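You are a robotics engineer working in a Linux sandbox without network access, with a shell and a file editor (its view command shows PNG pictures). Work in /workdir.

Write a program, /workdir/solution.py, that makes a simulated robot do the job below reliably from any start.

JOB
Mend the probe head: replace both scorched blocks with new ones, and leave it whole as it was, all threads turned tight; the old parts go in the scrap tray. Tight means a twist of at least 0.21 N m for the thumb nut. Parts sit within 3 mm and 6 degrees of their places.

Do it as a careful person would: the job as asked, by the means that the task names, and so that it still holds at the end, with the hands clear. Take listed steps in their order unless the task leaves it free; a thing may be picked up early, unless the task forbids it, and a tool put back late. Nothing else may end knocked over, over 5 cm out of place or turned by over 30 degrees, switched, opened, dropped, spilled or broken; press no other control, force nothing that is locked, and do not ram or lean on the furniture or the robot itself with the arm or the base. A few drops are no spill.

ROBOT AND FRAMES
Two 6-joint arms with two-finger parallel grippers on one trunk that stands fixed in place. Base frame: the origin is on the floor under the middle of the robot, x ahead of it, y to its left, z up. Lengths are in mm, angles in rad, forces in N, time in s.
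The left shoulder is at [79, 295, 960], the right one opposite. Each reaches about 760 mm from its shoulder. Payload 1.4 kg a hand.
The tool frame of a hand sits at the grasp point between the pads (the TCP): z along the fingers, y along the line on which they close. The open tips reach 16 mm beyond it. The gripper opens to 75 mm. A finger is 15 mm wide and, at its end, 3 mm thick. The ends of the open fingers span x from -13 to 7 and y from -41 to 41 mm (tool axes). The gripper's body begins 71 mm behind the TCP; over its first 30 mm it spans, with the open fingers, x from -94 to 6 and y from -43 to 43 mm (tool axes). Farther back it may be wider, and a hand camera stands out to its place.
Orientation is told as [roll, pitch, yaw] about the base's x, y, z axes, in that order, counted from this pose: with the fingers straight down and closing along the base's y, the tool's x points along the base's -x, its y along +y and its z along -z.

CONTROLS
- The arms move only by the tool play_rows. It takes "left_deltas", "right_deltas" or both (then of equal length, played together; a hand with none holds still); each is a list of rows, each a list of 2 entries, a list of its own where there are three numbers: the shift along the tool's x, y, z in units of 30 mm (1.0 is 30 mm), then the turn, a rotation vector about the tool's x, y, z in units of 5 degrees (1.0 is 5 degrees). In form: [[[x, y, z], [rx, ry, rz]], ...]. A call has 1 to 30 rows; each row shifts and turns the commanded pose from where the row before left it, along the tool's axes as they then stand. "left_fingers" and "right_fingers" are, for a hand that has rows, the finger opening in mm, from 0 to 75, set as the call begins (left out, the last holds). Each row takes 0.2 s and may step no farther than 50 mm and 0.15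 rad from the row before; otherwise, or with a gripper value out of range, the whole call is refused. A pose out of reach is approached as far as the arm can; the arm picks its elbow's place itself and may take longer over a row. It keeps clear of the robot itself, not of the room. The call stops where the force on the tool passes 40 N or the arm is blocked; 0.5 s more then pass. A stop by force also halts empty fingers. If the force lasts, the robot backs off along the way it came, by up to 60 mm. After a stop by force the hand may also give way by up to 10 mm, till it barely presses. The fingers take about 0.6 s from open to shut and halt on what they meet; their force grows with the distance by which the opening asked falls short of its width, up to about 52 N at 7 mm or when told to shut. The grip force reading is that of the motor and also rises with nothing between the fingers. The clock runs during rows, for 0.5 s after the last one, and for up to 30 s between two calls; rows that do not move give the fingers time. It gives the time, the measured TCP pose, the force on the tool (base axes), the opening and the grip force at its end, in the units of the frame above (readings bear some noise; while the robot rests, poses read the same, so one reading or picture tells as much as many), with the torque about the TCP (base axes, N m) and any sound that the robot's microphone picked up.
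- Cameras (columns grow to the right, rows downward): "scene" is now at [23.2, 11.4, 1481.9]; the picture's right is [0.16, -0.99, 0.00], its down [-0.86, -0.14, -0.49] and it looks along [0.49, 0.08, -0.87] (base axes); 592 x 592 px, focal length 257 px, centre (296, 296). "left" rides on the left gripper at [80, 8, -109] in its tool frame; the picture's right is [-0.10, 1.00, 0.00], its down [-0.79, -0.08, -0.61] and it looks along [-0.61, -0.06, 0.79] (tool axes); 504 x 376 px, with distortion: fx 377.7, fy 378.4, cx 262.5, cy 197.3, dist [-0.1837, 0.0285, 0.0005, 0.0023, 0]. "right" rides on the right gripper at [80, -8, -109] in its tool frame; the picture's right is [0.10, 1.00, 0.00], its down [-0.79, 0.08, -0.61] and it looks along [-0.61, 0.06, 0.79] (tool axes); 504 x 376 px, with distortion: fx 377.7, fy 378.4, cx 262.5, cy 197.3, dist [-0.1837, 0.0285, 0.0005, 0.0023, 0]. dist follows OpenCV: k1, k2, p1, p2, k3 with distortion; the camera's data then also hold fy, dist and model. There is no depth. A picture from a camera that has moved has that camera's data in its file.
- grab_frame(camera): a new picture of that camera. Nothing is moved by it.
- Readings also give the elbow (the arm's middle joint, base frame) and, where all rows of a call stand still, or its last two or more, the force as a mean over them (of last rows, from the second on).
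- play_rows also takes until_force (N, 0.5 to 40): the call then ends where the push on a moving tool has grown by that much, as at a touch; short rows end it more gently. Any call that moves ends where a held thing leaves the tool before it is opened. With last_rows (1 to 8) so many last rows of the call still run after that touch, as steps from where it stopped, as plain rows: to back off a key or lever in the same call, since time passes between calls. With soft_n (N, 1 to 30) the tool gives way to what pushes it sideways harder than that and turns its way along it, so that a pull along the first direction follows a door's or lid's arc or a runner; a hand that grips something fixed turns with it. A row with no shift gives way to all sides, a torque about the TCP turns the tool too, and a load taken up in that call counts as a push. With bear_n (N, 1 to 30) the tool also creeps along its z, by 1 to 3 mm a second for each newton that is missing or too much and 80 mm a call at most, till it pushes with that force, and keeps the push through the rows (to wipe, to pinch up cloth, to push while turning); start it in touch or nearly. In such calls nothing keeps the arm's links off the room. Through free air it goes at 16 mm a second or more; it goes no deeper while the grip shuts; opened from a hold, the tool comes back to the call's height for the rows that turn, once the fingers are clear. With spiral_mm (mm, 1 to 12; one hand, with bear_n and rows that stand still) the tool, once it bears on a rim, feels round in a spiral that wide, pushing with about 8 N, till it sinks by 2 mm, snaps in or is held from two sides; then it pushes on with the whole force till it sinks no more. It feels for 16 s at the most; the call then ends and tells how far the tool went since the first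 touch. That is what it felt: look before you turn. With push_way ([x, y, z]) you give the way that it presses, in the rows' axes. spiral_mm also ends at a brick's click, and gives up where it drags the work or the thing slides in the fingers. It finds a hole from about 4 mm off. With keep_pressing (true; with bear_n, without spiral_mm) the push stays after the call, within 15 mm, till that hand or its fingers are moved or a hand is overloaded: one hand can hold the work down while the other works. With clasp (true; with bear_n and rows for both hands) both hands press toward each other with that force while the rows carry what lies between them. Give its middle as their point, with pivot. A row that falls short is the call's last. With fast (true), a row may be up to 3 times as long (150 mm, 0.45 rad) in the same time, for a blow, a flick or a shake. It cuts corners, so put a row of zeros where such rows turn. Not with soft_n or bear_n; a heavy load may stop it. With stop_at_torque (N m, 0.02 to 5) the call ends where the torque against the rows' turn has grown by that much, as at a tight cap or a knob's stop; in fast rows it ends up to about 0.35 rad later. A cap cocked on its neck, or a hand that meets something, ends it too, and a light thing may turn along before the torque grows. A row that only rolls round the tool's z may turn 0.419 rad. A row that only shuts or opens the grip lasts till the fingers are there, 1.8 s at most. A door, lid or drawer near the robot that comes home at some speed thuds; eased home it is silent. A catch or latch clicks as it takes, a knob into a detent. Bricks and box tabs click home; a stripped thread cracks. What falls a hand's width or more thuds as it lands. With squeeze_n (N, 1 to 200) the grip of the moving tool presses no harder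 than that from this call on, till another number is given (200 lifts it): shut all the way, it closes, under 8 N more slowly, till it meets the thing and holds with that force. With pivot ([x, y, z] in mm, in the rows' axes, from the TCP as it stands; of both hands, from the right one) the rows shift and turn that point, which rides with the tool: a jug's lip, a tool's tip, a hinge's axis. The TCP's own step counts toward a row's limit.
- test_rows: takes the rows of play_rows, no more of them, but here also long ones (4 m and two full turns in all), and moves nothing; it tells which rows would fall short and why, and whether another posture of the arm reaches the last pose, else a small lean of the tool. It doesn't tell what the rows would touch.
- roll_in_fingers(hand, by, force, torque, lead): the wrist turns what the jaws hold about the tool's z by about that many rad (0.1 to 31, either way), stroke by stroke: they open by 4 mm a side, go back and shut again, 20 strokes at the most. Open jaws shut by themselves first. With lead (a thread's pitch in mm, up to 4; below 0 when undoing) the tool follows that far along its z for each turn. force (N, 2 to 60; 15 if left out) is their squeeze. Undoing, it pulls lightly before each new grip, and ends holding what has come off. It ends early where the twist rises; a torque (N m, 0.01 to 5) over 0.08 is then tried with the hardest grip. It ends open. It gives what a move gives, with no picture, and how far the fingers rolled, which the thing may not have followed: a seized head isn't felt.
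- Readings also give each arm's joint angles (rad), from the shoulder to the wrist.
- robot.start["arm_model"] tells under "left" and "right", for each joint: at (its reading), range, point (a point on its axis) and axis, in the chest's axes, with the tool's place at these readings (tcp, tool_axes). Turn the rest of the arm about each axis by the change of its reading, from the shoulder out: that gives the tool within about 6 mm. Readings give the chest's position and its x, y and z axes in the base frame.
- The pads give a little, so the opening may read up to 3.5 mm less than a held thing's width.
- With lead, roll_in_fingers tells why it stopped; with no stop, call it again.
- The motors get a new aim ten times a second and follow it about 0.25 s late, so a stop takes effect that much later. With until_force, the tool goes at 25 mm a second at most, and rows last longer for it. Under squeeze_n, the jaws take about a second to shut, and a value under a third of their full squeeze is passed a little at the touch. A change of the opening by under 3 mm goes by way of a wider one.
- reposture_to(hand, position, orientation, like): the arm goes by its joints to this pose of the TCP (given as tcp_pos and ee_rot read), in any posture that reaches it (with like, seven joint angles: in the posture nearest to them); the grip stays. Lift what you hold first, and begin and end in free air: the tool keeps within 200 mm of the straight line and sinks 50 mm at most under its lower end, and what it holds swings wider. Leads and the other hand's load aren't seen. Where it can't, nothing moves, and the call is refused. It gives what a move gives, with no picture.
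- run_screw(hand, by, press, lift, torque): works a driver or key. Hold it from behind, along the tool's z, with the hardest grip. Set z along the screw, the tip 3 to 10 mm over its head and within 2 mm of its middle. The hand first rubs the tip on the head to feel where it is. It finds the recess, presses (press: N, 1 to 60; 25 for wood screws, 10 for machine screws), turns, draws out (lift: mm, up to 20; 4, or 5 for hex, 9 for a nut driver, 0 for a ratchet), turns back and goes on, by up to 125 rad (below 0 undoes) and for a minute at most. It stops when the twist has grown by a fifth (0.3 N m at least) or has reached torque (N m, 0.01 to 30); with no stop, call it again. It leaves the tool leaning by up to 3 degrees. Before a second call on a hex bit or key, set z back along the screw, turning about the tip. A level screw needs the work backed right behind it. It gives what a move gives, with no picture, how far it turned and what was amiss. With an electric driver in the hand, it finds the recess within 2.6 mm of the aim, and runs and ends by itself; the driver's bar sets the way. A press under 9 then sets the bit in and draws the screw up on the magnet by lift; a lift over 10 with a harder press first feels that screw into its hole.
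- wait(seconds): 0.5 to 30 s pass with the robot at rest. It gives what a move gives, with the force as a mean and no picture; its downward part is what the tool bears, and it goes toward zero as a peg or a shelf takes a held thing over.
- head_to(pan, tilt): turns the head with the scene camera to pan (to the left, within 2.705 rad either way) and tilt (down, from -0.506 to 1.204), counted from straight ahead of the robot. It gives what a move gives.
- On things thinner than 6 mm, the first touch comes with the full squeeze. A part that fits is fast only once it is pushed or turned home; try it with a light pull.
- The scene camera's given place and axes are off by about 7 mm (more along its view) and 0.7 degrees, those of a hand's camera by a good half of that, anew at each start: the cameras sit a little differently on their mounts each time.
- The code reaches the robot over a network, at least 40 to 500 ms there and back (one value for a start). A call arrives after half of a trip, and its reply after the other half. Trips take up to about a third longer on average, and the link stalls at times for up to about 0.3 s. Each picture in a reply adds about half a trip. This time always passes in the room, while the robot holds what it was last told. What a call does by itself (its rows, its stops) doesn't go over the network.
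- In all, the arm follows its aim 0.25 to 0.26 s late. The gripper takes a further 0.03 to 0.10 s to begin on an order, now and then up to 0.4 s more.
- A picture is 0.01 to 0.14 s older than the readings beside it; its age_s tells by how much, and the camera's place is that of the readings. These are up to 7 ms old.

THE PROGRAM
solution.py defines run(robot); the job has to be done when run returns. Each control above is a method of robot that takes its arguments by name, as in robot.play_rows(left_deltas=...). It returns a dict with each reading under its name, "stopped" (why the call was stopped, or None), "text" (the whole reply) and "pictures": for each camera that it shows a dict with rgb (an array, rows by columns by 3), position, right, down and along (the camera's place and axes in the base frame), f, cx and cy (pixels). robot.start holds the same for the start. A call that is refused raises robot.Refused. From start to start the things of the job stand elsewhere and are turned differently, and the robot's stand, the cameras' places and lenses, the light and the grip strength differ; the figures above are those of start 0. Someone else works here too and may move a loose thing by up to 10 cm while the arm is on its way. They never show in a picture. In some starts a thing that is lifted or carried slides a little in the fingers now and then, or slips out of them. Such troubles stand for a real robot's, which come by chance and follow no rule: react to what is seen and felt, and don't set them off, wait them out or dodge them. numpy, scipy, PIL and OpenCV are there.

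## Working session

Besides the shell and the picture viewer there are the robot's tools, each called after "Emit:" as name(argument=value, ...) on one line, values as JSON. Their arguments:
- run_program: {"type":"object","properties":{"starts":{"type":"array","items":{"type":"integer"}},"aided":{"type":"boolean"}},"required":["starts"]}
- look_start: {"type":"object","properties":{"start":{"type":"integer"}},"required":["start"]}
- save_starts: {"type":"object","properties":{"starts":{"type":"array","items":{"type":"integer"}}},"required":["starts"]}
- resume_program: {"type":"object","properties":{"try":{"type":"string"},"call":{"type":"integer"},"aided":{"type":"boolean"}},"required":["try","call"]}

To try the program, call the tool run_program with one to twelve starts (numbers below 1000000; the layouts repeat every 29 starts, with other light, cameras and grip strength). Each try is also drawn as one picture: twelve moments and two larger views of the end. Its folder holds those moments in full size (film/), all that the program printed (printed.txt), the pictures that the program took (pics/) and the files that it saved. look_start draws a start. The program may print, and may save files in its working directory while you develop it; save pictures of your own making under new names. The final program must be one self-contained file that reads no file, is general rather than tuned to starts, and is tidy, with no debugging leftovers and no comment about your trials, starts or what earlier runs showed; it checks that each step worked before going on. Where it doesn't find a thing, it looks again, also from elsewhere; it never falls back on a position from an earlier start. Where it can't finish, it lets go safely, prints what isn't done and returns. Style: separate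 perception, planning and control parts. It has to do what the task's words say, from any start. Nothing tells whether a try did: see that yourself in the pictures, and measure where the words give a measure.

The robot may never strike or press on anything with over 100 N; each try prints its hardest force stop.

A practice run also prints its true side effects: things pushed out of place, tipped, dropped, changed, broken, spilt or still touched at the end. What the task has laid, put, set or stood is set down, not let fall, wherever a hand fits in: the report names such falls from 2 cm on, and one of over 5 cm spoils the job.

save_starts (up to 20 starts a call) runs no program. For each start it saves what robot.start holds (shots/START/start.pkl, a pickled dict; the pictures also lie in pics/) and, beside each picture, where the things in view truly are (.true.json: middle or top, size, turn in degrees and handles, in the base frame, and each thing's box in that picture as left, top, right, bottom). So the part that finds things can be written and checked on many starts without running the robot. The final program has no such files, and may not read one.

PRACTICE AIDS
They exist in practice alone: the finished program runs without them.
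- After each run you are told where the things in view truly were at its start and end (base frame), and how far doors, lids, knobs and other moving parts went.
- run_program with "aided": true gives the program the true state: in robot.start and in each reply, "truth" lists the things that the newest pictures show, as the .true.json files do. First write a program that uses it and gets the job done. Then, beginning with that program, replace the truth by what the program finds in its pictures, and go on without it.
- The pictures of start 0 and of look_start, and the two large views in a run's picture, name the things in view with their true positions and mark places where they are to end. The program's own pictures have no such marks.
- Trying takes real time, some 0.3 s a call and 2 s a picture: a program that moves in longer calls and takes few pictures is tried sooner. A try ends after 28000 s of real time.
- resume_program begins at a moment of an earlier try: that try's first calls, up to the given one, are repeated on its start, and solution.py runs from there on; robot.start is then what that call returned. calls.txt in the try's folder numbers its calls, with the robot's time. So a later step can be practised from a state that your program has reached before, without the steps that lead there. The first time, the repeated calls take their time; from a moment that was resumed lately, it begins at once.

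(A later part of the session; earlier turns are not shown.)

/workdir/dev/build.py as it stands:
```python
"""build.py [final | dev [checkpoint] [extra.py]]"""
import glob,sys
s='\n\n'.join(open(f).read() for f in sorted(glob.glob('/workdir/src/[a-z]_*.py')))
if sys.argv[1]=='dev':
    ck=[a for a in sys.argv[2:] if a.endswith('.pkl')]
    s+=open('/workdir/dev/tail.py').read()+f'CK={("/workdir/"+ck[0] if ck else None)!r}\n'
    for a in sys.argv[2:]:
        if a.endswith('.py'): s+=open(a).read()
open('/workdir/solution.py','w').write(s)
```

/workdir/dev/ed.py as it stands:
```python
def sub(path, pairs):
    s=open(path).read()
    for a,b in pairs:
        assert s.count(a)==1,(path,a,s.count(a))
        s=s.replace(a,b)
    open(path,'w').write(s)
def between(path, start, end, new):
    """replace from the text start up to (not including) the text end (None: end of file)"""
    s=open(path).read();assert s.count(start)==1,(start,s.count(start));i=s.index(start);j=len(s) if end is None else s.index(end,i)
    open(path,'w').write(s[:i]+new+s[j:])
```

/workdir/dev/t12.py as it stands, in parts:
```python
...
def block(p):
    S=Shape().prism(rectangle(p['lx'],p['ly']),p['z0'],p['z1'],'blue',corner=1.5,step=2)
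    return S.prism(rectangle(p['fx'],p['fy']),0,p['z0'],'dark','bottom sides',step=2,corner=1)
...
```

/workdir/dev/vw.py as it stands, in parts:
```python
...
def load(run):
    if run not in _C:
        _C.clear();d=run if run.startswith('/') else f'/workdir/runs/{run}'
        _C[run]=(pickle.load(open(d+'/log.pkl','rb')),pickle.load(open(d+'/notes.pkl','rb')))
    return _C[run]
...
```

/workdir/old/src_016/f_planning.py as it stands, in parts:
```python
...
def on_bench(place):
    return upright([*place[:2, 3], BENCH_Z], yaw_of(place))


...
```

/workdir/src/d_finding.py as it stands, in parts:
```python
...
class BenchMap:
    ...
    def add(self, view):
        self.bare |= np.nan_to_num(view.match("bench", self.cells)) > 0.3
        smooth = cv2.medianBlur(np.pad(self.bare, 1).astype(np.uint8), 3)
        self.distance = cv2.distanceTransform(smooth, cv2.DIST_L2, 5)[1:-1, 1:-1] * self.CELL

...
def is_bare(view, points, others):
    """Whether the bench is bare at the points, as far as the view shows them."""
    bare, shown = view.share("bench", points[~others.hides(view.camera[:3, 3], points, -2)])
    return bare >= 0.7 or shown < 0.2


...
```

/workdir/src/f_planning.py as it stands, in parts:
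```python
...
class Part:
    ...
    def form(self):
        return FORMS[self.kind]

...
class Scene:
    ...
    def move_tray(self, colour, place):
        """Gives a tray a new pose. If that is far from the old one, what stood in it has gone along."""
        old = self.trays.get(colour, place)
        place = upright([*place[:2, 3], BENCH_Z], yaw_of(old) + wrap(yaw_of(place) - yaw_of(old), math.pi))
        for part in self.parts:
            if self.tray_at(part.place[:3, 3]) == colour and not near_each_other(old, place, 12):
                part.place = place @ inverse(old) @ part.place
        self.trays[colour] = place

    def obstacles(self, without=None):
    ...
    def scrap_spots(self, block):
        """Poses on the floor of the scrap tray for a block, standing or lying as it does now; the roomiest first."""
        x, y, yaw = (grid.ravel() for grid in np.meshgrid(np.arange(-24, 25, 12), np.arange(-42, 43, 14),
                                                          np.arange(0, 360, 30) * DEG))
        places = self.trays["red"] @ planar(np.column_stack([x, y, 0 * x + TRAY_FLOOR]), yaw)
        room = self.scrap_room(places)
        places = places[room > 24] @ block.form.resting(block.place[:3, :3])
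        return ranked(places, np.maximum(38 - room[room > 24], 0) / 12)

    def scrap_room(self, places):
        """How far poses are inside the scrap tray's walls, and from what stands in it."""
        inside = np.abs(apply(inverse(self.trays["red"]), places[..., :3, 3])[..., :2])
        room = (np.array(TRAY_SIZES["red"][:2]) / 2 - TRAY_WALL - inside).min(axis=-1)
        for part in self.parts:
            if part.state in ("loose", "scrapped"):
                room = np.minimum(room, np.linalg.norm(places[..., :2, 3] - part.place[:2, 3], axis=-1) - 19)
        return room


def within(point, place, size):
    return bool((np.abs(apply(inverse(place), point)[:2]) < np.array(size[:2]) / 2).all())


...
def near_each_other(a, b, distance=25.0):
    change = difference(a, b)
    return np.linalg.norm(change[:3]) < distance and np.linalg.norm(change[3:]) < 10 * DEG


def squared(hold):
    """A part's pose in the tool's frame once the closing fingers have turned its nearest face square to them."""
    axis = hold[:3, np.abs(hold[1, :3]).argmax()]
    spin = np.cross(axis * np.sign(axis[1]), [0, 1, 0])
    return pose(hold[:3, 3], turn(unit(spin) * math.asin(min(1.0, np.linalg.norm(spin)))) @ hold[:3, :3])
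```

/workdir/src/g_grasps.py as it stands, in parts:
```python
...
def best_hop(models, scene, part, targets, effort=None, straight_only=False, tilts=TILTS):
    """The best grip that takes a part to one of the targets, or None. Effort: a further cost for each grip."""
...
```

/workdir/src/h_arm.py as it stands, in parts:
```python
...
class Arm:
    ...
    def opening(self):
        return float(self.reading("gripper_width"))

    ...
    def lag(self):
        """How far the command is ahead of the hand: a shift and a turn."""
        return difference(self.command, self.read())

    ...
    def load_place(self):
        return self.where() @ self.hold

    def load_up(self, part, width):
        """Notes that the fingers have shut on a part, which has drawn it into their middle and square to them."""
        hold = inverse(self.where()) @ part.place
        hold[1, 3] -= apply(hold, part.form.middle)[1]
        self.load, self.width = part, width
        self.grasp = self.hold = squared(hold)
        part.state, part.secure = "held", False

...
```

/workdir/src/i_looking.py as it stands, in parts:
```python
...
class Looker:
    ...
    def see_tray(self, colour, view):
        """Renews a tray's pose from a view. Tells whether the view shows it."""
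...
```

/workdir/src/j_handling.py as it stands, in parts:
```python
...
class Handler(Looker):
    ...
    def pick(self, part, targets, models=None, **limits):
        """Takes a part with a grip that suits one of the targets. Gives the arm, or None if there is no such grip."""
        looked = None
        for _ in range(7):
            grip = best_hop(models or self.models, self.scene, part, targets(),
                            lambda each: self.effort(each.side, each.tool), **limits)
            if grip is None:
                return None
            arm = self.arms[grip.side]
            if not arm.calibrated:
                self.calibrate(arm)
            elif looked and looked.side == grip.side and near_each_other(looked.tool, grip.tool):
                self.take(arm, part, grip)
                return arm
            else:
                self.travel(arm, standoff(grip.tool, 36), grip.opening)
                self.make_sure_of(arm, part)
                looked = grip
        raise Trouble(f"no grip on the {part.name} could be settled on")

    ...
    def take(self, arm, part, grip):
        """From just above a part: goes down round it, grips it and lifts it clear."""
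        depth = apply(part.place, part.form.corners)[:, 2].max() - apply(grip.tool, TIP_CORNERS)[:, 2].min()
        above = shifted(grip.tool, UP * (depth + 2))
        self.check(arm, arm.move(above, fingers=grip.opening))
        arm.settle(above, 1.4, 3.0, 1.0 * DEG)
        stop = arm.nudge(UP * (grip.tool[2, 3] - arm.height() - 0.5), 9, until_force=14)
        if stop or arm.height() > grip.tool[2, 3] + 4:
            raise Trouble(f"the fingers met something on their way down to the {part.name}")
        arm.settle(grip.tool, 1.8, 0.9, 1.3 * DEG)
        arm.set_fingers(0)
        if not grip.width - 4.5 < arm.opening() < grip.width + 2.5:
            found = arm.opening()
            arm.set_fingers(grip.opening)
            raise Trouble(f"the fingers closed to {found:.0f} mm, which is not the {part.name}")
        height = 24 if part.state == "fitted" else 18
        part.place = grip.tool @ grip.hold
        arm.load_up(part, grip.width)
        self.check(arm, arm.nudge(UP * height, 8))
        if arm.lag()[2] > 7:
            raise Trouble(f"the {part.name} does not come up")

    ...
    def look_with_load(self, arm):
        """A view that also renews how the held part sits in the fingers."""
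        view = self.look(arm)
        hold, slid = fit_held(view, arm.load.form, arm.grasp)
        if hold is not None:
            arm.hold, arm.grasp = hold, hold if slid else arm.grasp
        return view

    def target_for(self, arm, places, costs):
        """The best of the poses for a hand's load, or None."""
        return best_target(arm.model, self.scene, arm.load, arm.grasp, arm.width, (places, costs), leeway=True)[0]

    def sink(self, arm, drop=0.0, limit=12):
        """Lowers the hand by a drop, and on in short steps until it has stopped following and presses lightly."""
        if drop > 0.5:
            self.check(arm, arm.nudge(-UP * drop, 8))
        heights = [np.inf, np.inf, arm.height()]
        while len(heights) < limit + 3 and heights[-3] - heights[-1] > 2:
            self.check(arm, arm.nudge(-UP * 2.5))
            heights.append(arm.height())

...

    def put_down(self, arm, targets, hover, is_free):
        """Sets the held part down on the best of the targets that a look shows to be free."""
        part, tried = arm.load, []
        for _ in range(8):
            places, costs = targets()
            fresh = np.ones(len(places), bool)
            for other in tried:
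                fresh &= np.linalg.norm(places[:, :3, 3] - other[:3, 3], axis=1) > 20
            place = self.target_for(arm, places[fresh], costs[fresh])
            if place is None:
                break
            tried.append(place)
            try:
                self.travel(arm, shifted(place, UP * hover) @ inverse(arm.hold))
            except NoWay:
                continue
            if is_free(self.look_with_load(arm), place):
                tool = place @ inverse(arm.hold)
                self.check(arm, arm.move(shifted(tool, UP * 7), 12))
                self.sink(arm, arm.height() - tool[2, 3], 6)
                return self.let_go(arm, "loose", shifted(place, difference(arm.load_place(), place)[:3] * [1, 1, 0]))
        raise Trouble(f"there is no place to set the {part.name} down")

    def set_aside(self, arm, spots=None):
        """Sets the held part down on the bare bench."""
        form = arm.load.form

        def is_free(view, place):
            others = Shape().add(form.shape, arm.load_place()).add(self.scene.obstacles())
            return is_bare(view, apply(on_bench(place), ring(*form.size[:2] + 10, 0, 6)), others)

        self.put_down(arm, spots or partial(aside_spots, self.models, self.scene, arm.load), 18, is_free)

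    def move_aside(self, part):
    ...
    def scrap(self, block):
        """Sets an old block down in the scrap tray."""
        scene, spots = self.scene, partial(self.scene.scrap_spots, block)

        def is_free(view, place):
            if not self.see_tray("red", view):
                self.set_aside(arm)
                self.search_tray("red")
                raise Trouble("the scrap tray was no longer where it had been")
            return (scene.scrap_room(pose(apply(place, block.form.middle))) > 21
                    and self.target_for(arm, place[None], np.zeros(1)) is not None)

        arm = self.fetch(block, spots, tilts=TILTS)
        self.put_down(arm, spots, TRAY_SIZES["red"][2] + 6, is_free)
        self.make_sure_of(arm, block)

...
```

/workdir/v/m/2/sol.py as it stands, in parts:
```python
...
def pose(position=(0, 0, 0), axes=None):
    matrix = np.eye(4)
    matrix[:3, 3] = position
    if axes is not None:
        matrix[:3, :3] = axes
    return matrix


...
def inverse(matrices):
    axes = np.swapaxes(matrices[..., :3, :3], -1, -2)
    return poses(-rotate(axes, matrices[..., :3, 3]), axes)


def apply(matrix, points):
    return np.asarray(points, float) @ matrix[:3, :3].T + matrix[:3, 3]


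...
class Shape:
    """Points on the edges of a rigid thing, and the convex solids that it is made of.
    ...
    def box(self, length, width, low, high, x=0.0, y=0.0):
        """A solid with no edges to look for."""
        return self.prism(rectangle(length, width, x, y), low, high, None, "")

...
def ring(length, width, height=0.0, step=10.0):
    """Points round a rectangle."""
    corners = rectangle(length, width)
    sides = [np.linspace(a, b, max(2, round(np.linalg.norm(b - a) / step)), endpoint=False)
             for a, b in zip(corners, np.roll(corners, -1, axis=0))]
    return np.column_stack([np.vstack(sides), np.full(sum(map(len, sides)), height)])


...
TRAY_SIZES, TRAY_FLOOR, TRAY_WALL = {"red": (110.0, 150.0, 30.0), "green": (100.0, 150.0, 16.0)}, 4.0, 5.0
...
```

```bash
cd /workdir; cat > dev/a_tmp.py <<'E'
from ed import *
sub('/workdir/src/j_handling.py',[
('''        looked = None
        for _ in range(7):
            grip = best_hop(models or self.models, self.scene, part, targets(),
                            lambda each: self.effort(each.side, each.tool), **limits)
''','''        looked = []

        def is_in_view(grip):
            return bool(looked) and looked[-1].side == grip.side and near_each_other(looked[-1].tool, grip.tool)

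        def effort(grip):
            return self.effort(grip.side, grip.tool) + (0 if is_in_view(grip) else 0.8 * len(looked))

        for _ in range(7):
            grip = best_hop(models or self.models, self.scene, part, targets(), effort, **limits)
'''),
('''            elif looked and looked.side == grip.side and near_each_other(looked.tool, grip.tool):
''','''            elif is_in_view(grip):
'''),
('''                looked = grip
''','''                looked.append(grip)
'''),
('''        if not grip.width - 4.5 < arm.opening() < grip.width + 2.5:
''','''        if not grip.width - 4.5 < arm.opening() < grip.width + (12 if grip.stretched else 2.5):
'''),
('''        while len(heights) < limit + 3 and heights[-3] - heights[-1] > 2:
''','''        while len(heights) < limit + 3 and heights[-3] - heights[-1] > 2 and arm.lag()[2] > -7:
'''),
('''    def put_down(self, arm, targets, hover, is_free):
        """Sets the held part down on the best of the targets that a look shows to be free."""
        part, tried = arm.load, []
''','''    def put_down(self, arm, targets, hover, confirm):
        """Sets the held part down on the best of the targets. From a look at it, confirm gives its pose or None."""
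        part, barred = arm.load, []
'''),
('''            for other in tried:
''','''            for other in barred:
'''),
('''            tried.append(place)
            try:''','''            try:'''),
('''            except NoWay:
                continue
            if is_free(self.look_with_load(arm), place):
''','''            except NoWay:
                barred.append(place)
                continue
            place = confirm(self.look_with_load(arm), place)
            if place is not None:
'''),
('''        form = arm.load.form

        def is_free(view, place):
            others = Shape().add(form.shape, arm.load_place()).add(self.scene.obstacles())
            return is_bare(view, apply(on_bench(place), ring(*form.size[:2] + 10, 0, 6)), others)

        self.put_down(arm, spots or partial(aside_spots, self.models, self.scene, arm.load), 18, is_free)
''','''        form, scene = arm.load.form, self.scene

        def confirm(view, place):
            others = Shape().add(form.shape, arm.load_place()).add(scene.obstacles())
            if is_bare(view, apply(on_bench(place), ring(*form.size[:2] + 10, 0, 6)), others):
                return place
            scene.kept_free.add(Shape().box(10, 10, 0, 10), on_bench(place))
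            return None

        self.put_down(arm, spots or partial(aside_spots, self.models, scene, arm.load), 18, confirm)
'''),
('''        def is_free(view, place):
            if not self.see_tray("red", view):
''','''        def confirm(view, place):
            before = scene.trays["red"]
            if not self.see_tray("red", view):
'''),
('''            return (scene.scrap_room(pose(apply(place, block.form.middle))) > 21
                    and self.target_for(arm, place[None], np.zeros(1)) is not None)
''','''            moved = scene.trays["red"] @ inverse(before) @ place
            return self.target_for(arm, moved[None], np.zeros(1)) if near_each_other(moved, place, 12) else None
'''),
('TRAY_SIZES["red"][2] + 6, is_free)','TRAY_SIZES["red"][2] + 6, confirm)'),
])
sub('/workdir/src/f_planning.py',[
('''        """Gives a tray a new pose. If that is far from the old one, what stood in it has gone along."""
''','''        """Gives a tray a new pose. What stands in it goes along."""
'''),
(''' == colour and not near_each_other(old, place, 12):''',''' == colour:'''),
('''        room = self.scrap_room(places)
''','''        room = np.minimum(*(np.array(TRAY_SIZES["red"][:2]) / 2 - TRAY_WALL - np.abs(np.column_stack([x, y]))).T)
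        for part in self.parts:
            if part is not block and part.state in ("loose", "scrapped"):
                room = np.minimum(room, np.linalg.norm(places[:, :2, 3] - part.place[:2, 3], axis=1) - 19)
'''),
])
between('/workdir/src/f_planning.py','\n    def scrap_room(','\n\ndef within(','')
sub('/workdir/src/h_arm.py',[
('''        """Notes that the fingers have shut on a part, which has drawn it into their middle and square to them."""
''','''        """Notes that the fingers have shut on a part: it is in their middle, and square unless they stand wider."""
'''),
('''        self.load, self.width = part, width
        self.grasp = self.hold = squared(hold)
''','''        self.load, self.width = part, max(width, self.opening())
        self.grasp = self.hold = squared(hold) if self.opening() < width + 2.5 else hold
'''),
])
E
PYTHONPATH=dev python dev/a_tmp.py; sed -n '/def scrap_spots/,/^def ranked/p' src/f_planning.py; cat dev/ed.py; cd dev; (timeout 500 python mock.py 5 16 > ../v/m1.txt 2>&1 &) ; timeout 500 python mock.py 22 17; sleep 5; cat ../v/m1.txt
```

```text
    def scrap_spots(self, block):
        """Poses on the floor of the scrap tray for a block, standing or lying as it does now; the roomiest first."""
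        x, y, yaw = (grid.ravel() for grid in np.meshgrid(np.arange(-24, 25, 12), np.arange(-42, 43, 14),
                                                          np.arange(0, 360, 30) * DEG))
        places = self.trays["red"] @ planar(np.column_stack([x, y, 0 * x + TRAY_FLOOR]), yaw)
        room = np.minimum(*(np.array(TRAY_SIZES["red"][:2]) / 2 - TRAY_WALL - np.abs(np.column_stack([x, y]))).T)
        for part in self.parts:
            if part is not block and part.state in ("loose", "scrapped"):
                room = np.minimum(room, np.linalg.norm(places[:, :2, 3] - part.place[:2, 3], axis=1) - 19)
        places = places[room > 24] @ block.form.resting(block.place[:3, :3])
        return ranked(places, np.maximum(38 - room[room > 24], 0) / 12)


def within(point, place, size):
    return bool((np.abs(apply(inverse(place), point)[:2]) < np.array(size[:2]) / 2).all())


def ranked(places, costs):
def sub(path, pairs):
    s=open(path).read()
    for a,b in pairs:
        assert s.count(a)==1,(path,a,s.count(a))
        s=s.replace(a,b)
    open(path,'w').write(s)
def between(path, start, end, new):
    """replace from the text start up to (not including) the text end (None: end of file)"""
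    s=open(path).read();assert s.count(start)==1,(start,s.count(start));i=s.index(start);j=len(s) if end is None else s.index(end,i)
    open(path,'w').write(s[:i]+new+s[j:])
START 22
Could not stand the left thumb nut on the bench: the left thumb nut is no longer where it was.
MOCK touch left -6.3 [ -0.99 202.23 196.41]
MOCK touch left -8.7 [-11.56 205.93 200.29]
MOCK touch left -18.9 [-37.83 214.52 196.92]
MOCK touch left -27.5 [-65.58 220.93 193.44]
MOCK touch left -28.9 [-94.56 225.   189.88]
MOCK touch left -26.6 [-114.85  226.38  187.42]
MOCK touch left -25.9 [-125.13  226.65  186.19]
MOCK touch left -27.0 [-124.96  217.03  185.12]
MOCK touch left -27.4 [-108.81  188.43  175.54]
Could not find the left thumb nut: the left thumb nut is not to be found.
MOCK touch left -12.7 [-45.44 118.02 162.21]
MOCK touch left -32.4 [-30.67 141.44 167.64]
MOCK touch left -31.2 [-18.49 166.   173.06]
MOCK touch left -26.8 [-11.75 183.21 176.72]
MOCK touch left -29.2 [ -8.85 191.93 178.55]
MOCK touch left -28.6 [-19.68 194.12 178.1 ]
MOCK touch left -30.3 [-38.7  197.03 177.28]
MOCK touch left -31.0 [-58.79 198.94 176.42]
MOCK touch left -33.9 [-79.9  199.79 175.55]
MOCK touch left -34.4 [-94.81 199.74 174.95]
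MOCK touch left -34.9 [-102.41  199.53  174.65]
MOCK touch left -34.5 [-110.05  190.95  173.93]
MOCK touch left -30.0 [-123.63  176.13  172.62]
MOCK touch left -24.3 [-138.22  160.69  171.3 ]
MOCK touch left -11.3 [-153.85  144.67  169.98]
Could not find the left thumb nut: the left thumb nut is not to be found.
MOCK touch left -12.7 [-45.38 118.01 162.18]
MOCK touch left -32.4 [-30.61 141.42 167.61]
MOCK touch left -31.2 [-18.43 165.98 173.03]
MOCK touch left -26.9 [-11.69 183.18 176.69]
MOCK touch left -29.2 [ -8.79 191.9  178.51]
MOCK touch left -28.6 [-19.62 194.06 178.07]
MOCK touch left -30.4 [-38.64 196.99 177.24]
MOCK touch left -31.1 [-58.74 198.9  176.39]
MOCK touch left -33.9 [-79.85 199.77 175.52]
MOCK touch left -34.5 [-94.76 199.73 174.92]
MOCK touch left -34.9 [-102.37  199.53  174.62]
MOCK touch left -34.5 [-110.01  190.94  173.83]
MOCK touch left -30.0 [-123.59  176.12  172.54]
MOCK touch left -24.3 [-138.19  160.69  171.24]
MOCK touch left -11.3 [-153.81  144.67  169.94]
Could not find the left thumb nut: the left thumb nut is not to be found.
MOCK touch left -12.7 [-45.39 118.03 162.17]
MOCK touch left -32.5 [-30.62 141.43 167.6 ]
MOCK touch left -31.2 [-18.44 165.99 173.02]
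MOCK touch left -26.8 [-11.7  183.19 176.68]
MOCK touch left -29.2 [ -8.8  191.91 178.5 ]
MOCK touch left -28.6 [-19.63 194.07 178.06]
MOCK touch left -30.4 [-38.65 197.   177.23]
MOCK touch left -31.1 [-58.75 198.92 176.38]
MOCK touch left -33.9 [-79.87 199.78 175.51]
MOCK touch left -34.5 [-94.77 199.75 174.91]
MOCK touch left -35.0 [-102.38  199.54  174.61]
MOCK touch left -34.6 [-110.02  190.96  173.82]
MOCK touch left -30.0 [-123.6   176.14  172.53]
MOCK touch left -24.3 [-138.2   160.71  171.23]
MOCK touch left -11.3 [-153.83  144.68  169.93]
Could not find the left thumb nut: the left thumb nut is not to be found.
MOCK touch left -12.7 [-45.32 117.99 162.19]
MOCK touch left -32.4 [-30.57 141.41 167.62]
MOCK touch left -31.2 [-18.41 165.98 173.03]
MOCK touch left -26.8 [-11.68 183.2  176.7 ]
MOCK touch left -29.2 [ -8.79 191.92 178.52]
MOCK touch left -28.6 [-19.53 194.12 178.08]
MOCK touch left -30.4 [-38.57 197.04 177.25]
MOCK touch left -31.1 [-58.69 198.95 176.4 ]
MOCK touch left -33.9 [-79.83 199.8  175.52]
MOCK touch left -34.5 [-94.76 199.75 174.92]
MOCK touch left -34.9 [-102.38  199.53  174.62]
MOCK touch left -34.5 [-110.02  190.95  173.84]
MOCK touch left -30.0 [-123.6   176.13  172.54]
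MOCK touch left -24.3 [-138.2   160.7   171.24]
MOCK touch left -11.3 [-153.83  144.67  169.94]
Could not find the left thumb nut: the left thumb nut is not to be found.
Could not unscrew the right thumb nut: the right hand was stopped: the pose is out of reach.
Could not unscrew the right thumb nut: the right thumb nut is not on its stud.
Could not unscrew the right thumb nut: the right thumb nut is not on its stud.
Could not stand the right thumb nut on the bench: the right thumb nut does not come up.
Could not stand the right thumb nut on the bench: the right thumb nut does not come up.
MOCK touch right -5.0 [ 94.14 -11.65  70.88]
MOCK touch right -5.3 [ 94.11 -11.69  68.98]
MOCK touch right -5.3 [ 94.11 -11.69  68.98]
MOCK touch right -4.7 [ 83.06 -16.63  69.45]
Could not unscrew the right thumb nut: the fingers have lost the right thumb nut.
MOCK touch right -5.2 [ 94.39 -10.69  68.85]
MOCK touch right -5.6 [ 83.3  -15.55  69.24]
Could not unscrew the right thumb nut: the fingers have lost the right thumb nut.
Could not park the right arm: there is no free way for the right hand.
Not done: the scorched blocks replaced; the old blocks in the scrap tray; the left thumb nut tight; the right thumb nut tight.
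END t 503 calls 172 pics 131
   nutA [-94   0  41] T0.42 | nutB [94  0 41] T0.42 | plate [ 0  0 33] | b0 [-57   0   8] | b1 [-19   0   8] | b2 [19  0  8] | b3 [57  0  8] | spare [195 -66   4] | spare [247   6   4]
cpu 160
START 17
Could not stand the left thumb nut on the bench: the left thumb nut is no longer where it was.
Could not find the left thumb nut: the right hand was stopped: the pose is out of reach.
Could not unscrew the left thumb nut: there is no free way for the right hand.
Could not unscrew the left thumb nut: there is no free way for the right hand.
Could not unscrew the left thumb nut: there is no free way for the right hand.
Could not unscrew the left thumb nut: there is no free way for the right hand.
Could not unscrew the left thumb nut: there is no free way for the right hand.
MOCK off-centre grip nutB [-0.88  6.38 14.73]
MOCK nut strain [-5.98 -2.22]
MOCK nut strain [-3.71  5.34]
MOCK nut strain [-9.5   8.24]
MOCK nut strain [-16.29   9.17]
MOCK nut strain [-19.14   7.8 ]
MOCK nut strain [-20.63   5.81]
MOCK nut strain [-21.9   3.8]
MOCK nut strain [-22.84   1.73]
MOCK nut strain [-23.18  -0.36]
MOCK nut strain [-22.87  -2.33]
MOCK nut strain [-22.32  -3.5 ]
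MOCK nut strain [-21.95  -4.02]
MOCK touch right -4.5 [ 84.09 -20.47  67.04]
MOCK nut strain [-7.58  4.37]
MOCK nut strain [-11.06   6.31]
MOCK nut strain [-12.51   6.95]
MOCK nut strain [-14.13   7.4 ]
MOCK nut strain [-16.32   7.61]
MOCK nut strain [-18.75   7.31]
MOCK nut strain [-21.07   6.38]
MOCK nut strain [-23.03   4.88]
MOCK nut strain [-24.06   3.57]
MOCK nut strain [-24.46   2.86]
MOCK touch right -4.5 [ 84.01 -20.43  67.67]
MOCK nut strain [-7.5  4.4]
MOCK nut strain [-10.97   6.36]
MOCK nut strain [-12.44   7.03]
MOCK nut strain [-14.06   7.5 ]
MOCK nut strain [-16.26   7.74]
MOCK nut strain [-18.71   7.46]
MOCK nut strain [-21.06   6.54]
MOCK nut strain [-23.04   5.04]
MOCK nut strain [-24.09   3.73]
MOCK nut strain [-24.51   3.01]
MOCK nut strain [-7.44  4.43]
MOCK nut strain [-10.91   6.41]
MOCK nut strain [-12.38   7.11]
MOCK nut strain [-14.02   7.6 ]
MOCK nut strain [-16.23   7.86]
MOCK nut strain [-18.7   7.6]
MOCK nut strain [-21.07   6.69]
MOCK nut strain [-23.07   5.19]
MOCK nut strain [-24.14   3.88]
MOCK nut strain [-24.56   3.16]
MOCK nut strain [2.61 5.75]
MOCK nut strain [-2.89  7.55]
MOCK nut strain [-8.69  9.21]
MOCK nut strain [-11.25   9.8 ]
MOCK nut strain [-13.61  10.23]
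MOCK nut strain [-16.34  10.23]
MOCK nut strain [-19.16   9.51]
MOCK nut strain [-21.68   8.02]
MOCK nut strain [-23.61   5.9 ]
MOCK nut strain [-24.51   4.18]
MOCK nut strain [-24.81   3.27]
MOCK off-centre grip nutB [-11.96  -4.92  15.76]
MOCK nut strain [4.62 1.71]
MOCK nut strain [3.33 3.21]
MOCK nut strain [-1.78  5.77]
MOCK nut strain [-5.98  8.12]
MOCK nut strain [-8.06  9.83]
MOCK nut strain [-10.56  11.38]
MOCK nut strain [-13.76  12.36]
MOCK nut strain [-17.31  12.41]
MOCK nut strain [-20.77  11.43]
MOCK nut strain [-23.77   9.51]
MOCK nut strain [-25.41   7.74]
MOCK nut strain [-26.08   6.74]
Could not unscrew the right thumb nut: the fingers have lost the right thumb nut.
MOCK touch right -4.7 [ 83.43 -20.58  74.68]
MOCK off-centre grip nutB [-2.42  6.69 15.39]
MOCK nut strain [-5.24 -4.15]
MOCK nut strain [-5.44  8.64]
MOCK nut strain [-8.82  9.33]
MOCK nut strain [-12.91   9.93]
MOCK nut strain [-15.36   9.18]
MOCK nut strain [-16.76   7.78]
MOCK nut strain [-17.91   6.24]
MOCK nut strain [-18.8    4.61]
MOCK nut strain [-19.29   2.93]
MOCK nut strain [-19.31   1.38]
MOCK nut strain [-18.99   0.17]
MOCK nut strain [-18.61  -0.5 ]
MOCK nut strain [-18.39  -0.79]
MOCK touch right -5.2 [ 84.47 -16.93  70.86]
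MOCK touch right -5.6 [ 81.86 -17.27  71.09]
MOCK touch right -5.7 [ 78.9  -16.59  71.34]
MOCK touch right -5.5 [ 76.12 -14.86  71.53]
MOCK nut strain [-1.85  5.5 ]
MOCK nut strain [-4.83  8.85]
MOCK nut strain [-6.95 10.96]
MOCK nut strain [-9.71 12.43]
MOCK nut strain [-13.19  13.09]
MOCK nut strain [-16.9   12.67]
MOCK nut strain [-20.25  11.2 ]
MOCK nut strain [-22.64   9.21]
MOCK nut strain [-23.83   7.65]
MOCK nut strain [-24.31   6.82]
MOCK touch right -5.1 [ 84.39 -16.88  71.48]
MOCK touch right -5.6 [ 81.79 -17.22  71.71]
MOCK touch right -5.7 [ 78.83 -16.54  71.96]
MOCK touch right -5.5 [ 76.05 -14.81  72.15]
MOCK nut strain [-1.8   5.55]
MOCK nut strain [-4.78  8.92]
MOCK nut strain [-6.91 11.06]
MOCK nut strain [-9.69 12.56]
MOCK nut strain [-13.18  13.23]
MOCK nut strain [-16.92  12.83]
MOCK nut strain [-20.3   11.36]
MOCK nut strain [-22.71   9.36]
MOCK nut strain [-23.91   7.8 ]
MOCK nut strain [-24.39   6.97]
MOCK touch right -5.0 [ 84.31 -16.85  72.1 ]
MOCK touch right -5.6 [ 81.7  -17.18  72.33]
MOCK touch right -5.7 [ 78.75 -16.51  72.58]
MOCK touch right -5.5 [ 75.97 -14.77  72.77]
MOCK nut strain [-1.73  5.59]
MOCK nut strain [-4.71  8.99]
MOCK nut strain [-6.86 11.16]
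MOCK nut strain [-9.65 12.69]
MOCK nut strain [-13.17  13.39]
MOCK nut strain [-16.93  13.  ]
MOCK nut strain [-20.33  11.53]
MOCK nut strain [-22.77   9.52]
MOCK nut strain [-23.99   7.96]
MOCK nut strain [-24.47   7.12]
MOCK touch right -4.9 [ 84.22 -16.81  72.72]
MOCK touch right -5.6 [ 81.62 -17.15  72.95]
MOCK touch right -5.7 [ 78.67 -16.47  73.2 ]
MOCK touch right -5.5 [ 75.89 -14.74  73.39]
MOCK nut strain [3.07 5.81]
MOCK nut strain [0.57 7.64]
MOCK nut strain [-3.23  9.98]
MOCK nut strain [-5.69 11.91]
MOCK nut strain [-8.21 13.44]
MOCK nut strain [-11.37  14.36]
MOCK nut strain [-14.89  14.36]
MOCK nut strain [-18.38  13.35]
MOCK nut strain [-21.3   11.53]
MOCK nut strain [-23.36   9.37]
MOCK nut strain [-24.37   7.77]
MOCK nut strain [-24.77   6.92]
MOCK nut strain [-24.94   6.87]
MOCK nut strain [-25.04   6.84]
MOCK nut strain [-25.26   6.77]
MOCK nut strain [-25.38   6.74]
MOCK nut strain [-25.15   6.81]
MOCK nut strain [-24.89   6.88]
MOCK nut strain [-24.77   6.92]
MOCK touch right -5.3 [ 81.62 -17.17  73.3 ]
MOCK touch right -5.6 [ 78.69 -16.56  73.52]
MOCK touch right -5.7 [ 75.92 -15.01  73.72]
MOCK touch right -5.7 [ 73.53 -12.63  73.83]
MOCK touch right -5.7 [ 72.65 -11.42  74.09]
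MOCK touch right -5.7 [ 74.85 -14.1   74.1 ]
MOCK touch right -5.6 [ 77.47 -16.02  73.99]
Could not unscrew the right thumb nut: the fingers have lost the right thumb nut.
MOCK touch right -5.1 [ 87.07 -15.43  77.74]
MOCK off-centre grip nutB [-4.33  6.22 14.79]
MOCK nut strain [-4.22 -4.58]
MOCK nut strain [-3.8  8. ]
MOCK nut strain [-7.6  10.97]
MOCK nut strain [-11.66  11.85]
MOCK nut strain [-14.02  11.02]
MOCK nut strain [-15.76   9.65]
MOCK nut strain [-17.15   8.05]
MOCK nut strain [-18.06   6.26]
MOCK nut strain [-18.36   4.37]
MOCK nut strain [-18.06   2.55]
MOCK nut strain [-17.52   1.42]
MOCK nut strain [-17.16   0.92]
MOCK nut strain [-17.33   0.86]
MOCK nut strain [-17.43   0.83]
MOCK nut strain [-17.64   0.76]
MOCK nut strain [-17.76   0.72]
MOCK nut strain [-17.53   0.79]
MOCK nut strain [-17.28   0.88]
MOCK nut strain [-17.16   0.92]
MOCK touch right -4.6 [ 87.77 -11.84  73.12]
MOCK touch right -4.8 [ 86.61 -12.92  72.92]
MOCK touch right -5.1 [ 84.28 -14.17  72.64]
MOCK touch right -5.3 [ 81.63 -14.59  72.43]
MOCK touch right -5.0 [ 78.92 -14.11  72.33]
MOCK touch right -5.1 [ 80.42 -14.47  72.8 ]
MOCK touch right -5.0 [ 83.12 -14.42  73.02]
MOCK touch right -4.6 [ 85.61 -13.5   73.34]
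Could not unscrew the right thumb nut: the fingers have lost the right thumb nut.
MOCK touch right -5.5 [ 87.58 -12.    77.94]
MOCK off-centre grip nutB [-1.79  6.54 14.35]
MOCK nut strain [-6.13 -2.27]
MOCK nut strain [-4.06  6.46]
MOCK nut strain [-5.58 11.6 ]
MOCK nut strain [-9.71 12.32]
MOCK nut strain [-12.18  11.79]
MOCK nut strain [-13.94  10.62]
MOCK nut strain [-15.46   9.12]
MOCK nut strain [-16.54   7.35]
MOCK nut strain [-17.01   5.45]
MOCK nut strain [-16.81   3.62]
MOCK nut strain [-16.33   2.51]
MOCK nut strain [-16.     2.01]
MOCK nut strain [-16.17   1.95]
MOCK nut strain [-16.27   1.92]
MOCK nut strain [-16.48   1.85]
MOCK nut strain [-16.6    1.81]
MOCK nut strain [-16.38   1.88]
MOCK nut strain [-16.13   1.97]
MOCK nut strain [-16.     2.01]
MOCK touch right -5.0 [ 84.78 -12.25  73.25]
MOCK touch right -5.2 [ 83.37 -12.69  73.12]
MOCK touch right -5.3 [ 80.88 -12.76  72.99]
MOCK touch right -5.0 [ 79.78 -12.51  73.48]
MOCK touch right -4.9 [ 82.28 -12.78  73.63]
MOCK touch right -4.7 [ 83.93 -12.49  73.79]
MOCK touch right -4.6 [ 84.71 -12.21  73.89]
Could not unscrew the right thumb nut: the fingers have lost the right thumb nut.
MOCK touch right -5.7 [ 84.62 -12.4   78.1 ]
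MOCK off-centre grip nutB [-2.46  6.56 15.21]
MOCK nut strain [-5.35 -3.79]
MOCK nut strain [-4.53  9.41]
MOCK nut strain [-6.48 10.39]
MOCK nut strain [-9.09 10.7 ]
MOCK nut strain [-11.02  10.29]
MOCK nut strain [-12.2    9.37]
MOCK nut strain [-13.22   8.33]
Could not park the right arm: there is no free way for the right hand.
Not done: the scorched blocks replaced; the old blocks in the scrap tray; the left thumb nut tight; the right thumb nut tight.
END t 341 calls 121 pics 41
   nutA [-94   0  41] T0.42 | nutB [153 -60   0] | plate [ 0  0 33] | b0 [-57   0   8] | b1 [-19   0   8] | b2 [19  0  8] | b3 [57  0  8] | spare [251  56   4] | spare [300  61   4]
cpu 40
START 5
Could not stand the left thumb nut on the bench: the left thumb nut is no longer where it was.
MOCK touch left -7.9 [-18.46 158.1  153.2 ]
MOCK touch left -20.8 [-19.18 176.   160.22]
MOCK touch left -27.2 [-19.98 184.93 163.74]
MOCK touch left -28.1 [-27.68 187.52 167.05]
MOCK touch left -28.6 [-47.46 189.69 166.43]
MOCK touch left -28.5 [-68.28 190.89 165.81]
MOCK touch left -27.5 [-90.07 191.09 165.19]
MOCK touch left -20.2 [-105.4   190.65  164.77]
MOCK touch left -13.6 [-113.21  190.25  164.56]
MOCK touch left -8.1 [-121.85  185.17  166.74]
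Could not find the left thumb nut: the right hand was stopped: the pose is out of reach.
Could not find the left thumb nut: the right hand was stopped: the pose is out of reach.
Could not find the left thumb nut: the right hand was stopped: the pose is out of reach.
Could not find the left thumb nut: the right hand was stopped: the pose is out of reach.
Could not find the left thumb nut: the right hand was stopped: the pose is out of reach.
Could not unscrew the right thumb nut: the right hand was stopped: the pose is out of reach.
Could not unscrew the right thumb nut: the right hand was stopped: the pose is out of reach.
Could not unscrew the right thumb nut: the right hand was stopped: the pose is out of reach.
Could not unscrew the right thumb nut: the right hand was stopped: the pose is out of reach.
Could not unscrew the right thumb nut: the right hand was stopped: the pose is out of reach.
Could not park the right arm: there is no free way for the right hand.
Not done: the scorched blocks replaced; the old blocks in the scrap tray; the left thumb nut tight.
END t 116 calls 39 pics 26
   nutA [-94   0  41] T0.42 | nutB [94  0 41] T0.42 | plate [ 0  0 33] | b0 [-57   0   8] | b1 [-19   0   8] | b2 [19  0  8] | b3 [57  0  8] | spare [271  18   4] | spare [285  80   4]
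cpu 61
START 16
Could not stand the left thumb nut on the bench: the left hand was stopped: the pose is out of reach.
Could not stand the left thumb nut on the bench: there is no free way for the left hand.
Could not stand the left thumb nut on the bench: there is no free way for the left hand.
Could not stand the left thumb nut on the bench: there is no free way for the left hand.
Could not stand the left thumb nut on the bench: there is no free way for the left hand.
Could not unscrew the right thumb nut: there is no free way for the left hand.
Could not unscrew the right thumb nut: there is no free way for the left hand.
Could not unscrew the right thumb nut: there is no free way for the left hand.
Could not unscrew the right thumb nut: there is no free way for the left hand.
Could not unscrew the right thumb nut: there is no free way for the left hand.
Could not park the left arm: there is no free way for the left hand.
Not done: the scorched blocks replaced; the old blocks in the scrap tray; the left thumb nut tight.
END t 2 calls 1 pics 0
   nutA [-94   0  41] T0.42 | nutB [94  0 41] T0.42 | plate [ 0  0 33] | b0 [-57   0   8] | b1 [-19   0   8] | b2 [19  0  8] | b3 [57  0  8] | spare [218 127   4] | spare [281  89   4]
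cpu 45
```

```bash
cd /workdir; python dev/build.py dev; cd dev; (timeout 500 python mock.py 5 16 > ../v/m1.txt 2>&1 &) ; timeout 500 python mock.py 22 17 > ../v/m2.txt 2>&1; sleep 8; head -20 ../v/m1.txt; head -20 ../v/m2.txt
```

```text
START 5
The probe head is mended.
END t 719 calls 329 pics 60
   nutA [-94   0  41] T0.42 | nutB [94  0 41] T0.42 | plate [ 0  0 33] | b0 RED | b1 [-19   0   8] | b2 RED | b3 [57  0  8] | spare [-57   0   8] | spare [19  0  8]
cpu 60
START 16
The probe head is mended.
END t 743 calls 342 pics 61
   nutA [-94   0  41] T0.42 | nutB [94  0 41] T0.42 | plate [ 0  0 33] | b0 RED | b1 [-19   0   8] | b2 RED | b3 [57  0  8] | spare [-57   0   8] | spare [19  0  8]
cpu 64
START 22
The probe head is mended.
END t 718 calls 330 pics 59
   nutA [-94   0  41] T0.42 | nutB [94  0 41] T0.42 | plate [ 0  0 33] | b0 RED | b1 [-19   0   8] | b2 RED | b3 [57  0  8] | spare [-57   0   8] | spare [19  0  8]
cpu 62
START 17
MOCK touch right -4.8 [   0.48 -131.63   12.78]
The probe head is mended.
END t 755 calls 346 pics 61
   nutA [-94   0  41] T0.42 | nutB [94  0 41] T0.42 | plate [ 0  0 33] | b0 RED | b1 [-19   0   8] | b2 RED | b3 [57  0  8] | spare [-57   0   8] | spare [19  0  8]
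cpu 69
```

```bash
cd /workdir; grep -n "MOCK" dev/mock.py | cut -c1-260; grep -n -E "STEP" v/m/17/trace.txt | head -30
cat > dev/evs.sh <<'E'
#!/bin/bash
# background mock event tests: evs.sh "EV START" ...
cd /workdir/dev; mkdir -p ../v/ev
for s in "$@"; do set -- $s; EV=$1 nice -n 19 timeout 1200 python mock.py $2 2>&1 | awk '!/MOCK nut strain/' | head -40 > ../v/ev/$1_$2.txt; done
E
chmod +x dev/evs.sh; grep -n "solution" dev/mock.py dev/dl.py | cut -c1-200
```

```text
51:            if low-z>3: print('MOCK fall',p.name,round(low-z,1))
70:                        if p.state=='fitted' and abs(c[1])>3: print('MOCK off-centre grip',p.name,c)
84:                    if np.linalg.norm(P[:2,3]-stud)>4: print('MOCK nut strain',P[:2,3]-stud)
99:            if g<-4.5: print('MOCK touch',h,round(g,1),apply(inverse(S.head),T[:3,3]))
1:STEP find the probe head and the trays from call 0 t 0
4:STEP unscrew the left thumb nut from call 5 t 8.8
76:STEP unscrew the right thumb nut from call 79 t 151.6
148:STEP take the guard plate off from call 152 t 291.7
165:STEP find the scorched blocks from call 169 t 311.6
168:STEP scrap the block from socket 1 from call 172 t 314.7
189:STEP scrap the block from socket 3 from call 191 t 336.0
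210:STEP find the spare blocks from call 210 t 362.1
214:STEP fit the spare block 1 from call 213 t 367.2
259:STEP fit the spare block 2 from call 256 t 417.5
305:STEP put the guard plate back from call 300 t 469.9
335:STEP screw the left thumb nut on tight from call 329 t 499.2
406:STEP screw the right thumb nut on tight from call 399 t 625.6
476:STEP park the left arm from call 468 t 751.3
477:STEP park the right arm from call 468 t 751.3
dev/mock.py:137:    src=open('/workdir/solution.py').read()
```

```bash
cd /workdir; sed -n 88,104p dev/mock.py | cut -c1-240; sed -n 130,145p dev/mock.py | cut -c1-240; sed -n 305,318p v/m/17/trace.txt | cut -c1-150
```

```text
                else:
                    old=p.place;ol=apply(inverse(s.S.head),old[:3,3]);rim,xs={'plate':(53,[0]),'nut':(53,STUD_X)}.get(p.kind,(15,SOCKET_X))
                    x=min(xs,key=lambda x:abs(x-ol[0]))
                    if np.hypot(ol[0]-x,ol[1])<1.6 and ol[2]<rim-.2: P=shifted(P,(s.S.seat(x,0)-P)[:3,3]*[1,1,0])
                    p.place=P;z=s.floor(p)
                    if lean_of(P)>.3: z+=P[2,3]-apply(P,p.form.corners)[:,2].min()
                    if P[2,3]<z:
                        s.cur[h]=shifted(c,UP*(z-P[2,3])*.7);p.place=shifted(P,UP*(z-P[2,3]))
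                        if p.kind=='nut' and abs(z-769.4)<.01 and wrap(yaw_of(P)-yaw_of(old))<-.05: p.thread=True;p.over=0;p.place=upright([*min((n.seat[:2,3] for n in s.S.those('nut')),key=lambda q:np.linalg.norm(q-P[:2,3])),769.2],yaw_of(
            S=s.S;keep=S.parts;S.parts=[q for q in keep if not(s.held[h] and q is s.held[h][0])]
            g=Space(s.M[h],S,s.w[h],s.held[h] and s.held[h][0]).gaps(T[None])[0];S.parts=keep
            if g<-4.5: print('MOCK touch',h,round(g,1),apply(inverse(S.head),T[:3,3]))
        return s.reply()
    def grab_frame(s,camera):
        s.t+=.2;s.npics+=1;d=dict(s.d['pictures'][camera]);S=s.S
        if camera=='scene':
            A=spins(UP,s.pan[0])@spins([0,1,0],s.pan[1])@np.array([[0,0,1],[-1,0,0],[0,-1,0.]]);given=pose(d['position'],A);C=shifted(given,[4,-3,5])
        return dict(stopped=None,text='taken',pictures={camera:d})
    def report(s):
        H=inverse(s.S.head);print('END t',round(s.t),'calls',s.ncalls,'pics',s.npics)
        print('   '+' | '.join(f"{p.name} {'RED' if s.S.tray_at(p.place[:3,3])=='red' else (H@p.place)[:3,3].round().astype(int)}"+(f' T{p.over*.035:.2f}' if p.thread else '') for p in s.S.parts))
if __name__=='__main__':
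    import os,importlib.util
    import traceback
    src=open('/workdir/solution.py').read()
    for st in sys.argv[1:]:
        os.makedirs(f'/workdir/v/m/{st}',exist_ok=True);os.chdir(f'/workdir/v/m/{st}');open('sol.py','w').write(src)
        sp=importlib.util.spec_from_file_location('sol',os.path.abspath('sol.py'));m=importlib.util.module_from_spec(sp);sp.loader.exec_module(m)
        R=Mock(int(st)%29,seed=int(st));t0=time.time();print('START',st)
        if os.environ.get('EV'): import events;R.events=events.make(os.environ['EV'],int(st))
        try: m.run(R)
        except Exception: traceback.print_exc(file=sys.stdout)
        R.report();print('cpu',round(time.time()-t0),flush=True)
STEP put the guard plate back from call 300 t 469.9
[301] t=473 r travel<pick<fetch<fit n=11 f=64 tcp [  -0.8 -131.8   54.8] lag [ 0.1  0.  -0. ] [-0.  0. -0.] F [0. 0. 0.] Tz 0 w 64.0  
[303] LOOK r make_sure_of<pick<fetch<fit fixed=True [ 1.   0.  -0.2] [0.05 0.01 0.  ] tilt 0
      see guard plate True [ 0.7 -0.6  0. ] 0.0 dz -0.2
[304] t=475 r move<take<pick<fetch n=3 f=64 tcp [   0.  -131.7   27.5] lag [ 0.  0. -0.] [-0. -0. -0.] F [0. 0. 0.] Tz 0 w 64.0  
[305] t=476 r nudge<take<pick<fetch n=3  tcp [   0.2 -131.5   18. ] lag [ 0.  0. -0.] [-0. -0. -0.] F [0. 0. 0.] Tz 0 w 64.0  
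[306] t=477 r set_fingers<take<pick<fetch n=1 f=0 tcp [   0.2 -131.5   18. ] lag [ 0.  0. -0.] [-0. -0. -0.] F [0. 0. 0.] Tz 0 w 51.0  
[307] t=479 r nudge<take<pick<fetch n=4  tcp [  -0.1 -132.    36.6] lag [ 0.  0. -0.] [-0. -0. -0.] F [0. 0. 0.] Tz 0 w 51.0 load [   0.7 -132.    18.
[308] t=482 r travel<align<fit<traced n=15  tcp [-0.9 -0.  83. ] lag [0. 0. 0.] [-0. -0.  0.] F [0. 0. 0.] Tz 0 w 51.0 load [-0. -0. 65.] 
[310] LOOK r look_with_load<align<fit<traced fixed=True [-0.  0. -0.] [-0.03  0.01 -0.01] tilt 0
      hold (array([-0.2, -0. , -0.1]), array([ 0., -0.,  0.])) 
[311] t=484 r nudge<align<fit<traced n=2  tcp [-0.7  0.4 74.8] lag [0. 0. 0.] [-0. -0. -0.] F [0. 0. 0.] Tz 0 w 51.0 load [ 0.3  0.3 56.9] 
[313] LOOK r look_with_load<align<fit<traced fixed=True [ 0.  -0.1  0. ] [0.02 0.   0.  ] tilt 0
      hold (array([-0.2, -0. , -0.1]), array([ 0., -0.,  0.])) 
```

```bash
cd /workdir; sed -i "s#src=open('/workdir/solution.py').read()#src=open(os.environ.get('SOL','/workdir/solution.py')).read()#; s#v/m/{st}#v/m/{st}{os.environ.get(\"EV\",\"\")}#g" dev/mock.py; cp solution.py v/sol_a.py; export SOL=/workdir/v/sol_a.py
nohup dev/evs.sh "slip:nut:3:1 0" "slip:nut:3:2 5" "slip:nut:3:2 16" "slip:nut:3:2 23" "slip:nut:2:2 8" "slip:nut:1:2 14" "slip:old:3:2 1" "slip:old:1:2 4" "slip:old:0:2 22" "slip:new:3:2 0" "slip:new:4:2 10" "slip:new:2:3 19" "slip:new:1:3 12" "slip:plate:0:2 6" "move:red:300 0" "move:red:300 5" "move:green:300 7" "move:green:340 16" "move:nut:400 3" "move:plate:400 9" > /dev/null 2>&1 &
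sleep 1
```

```text
(no output)
```

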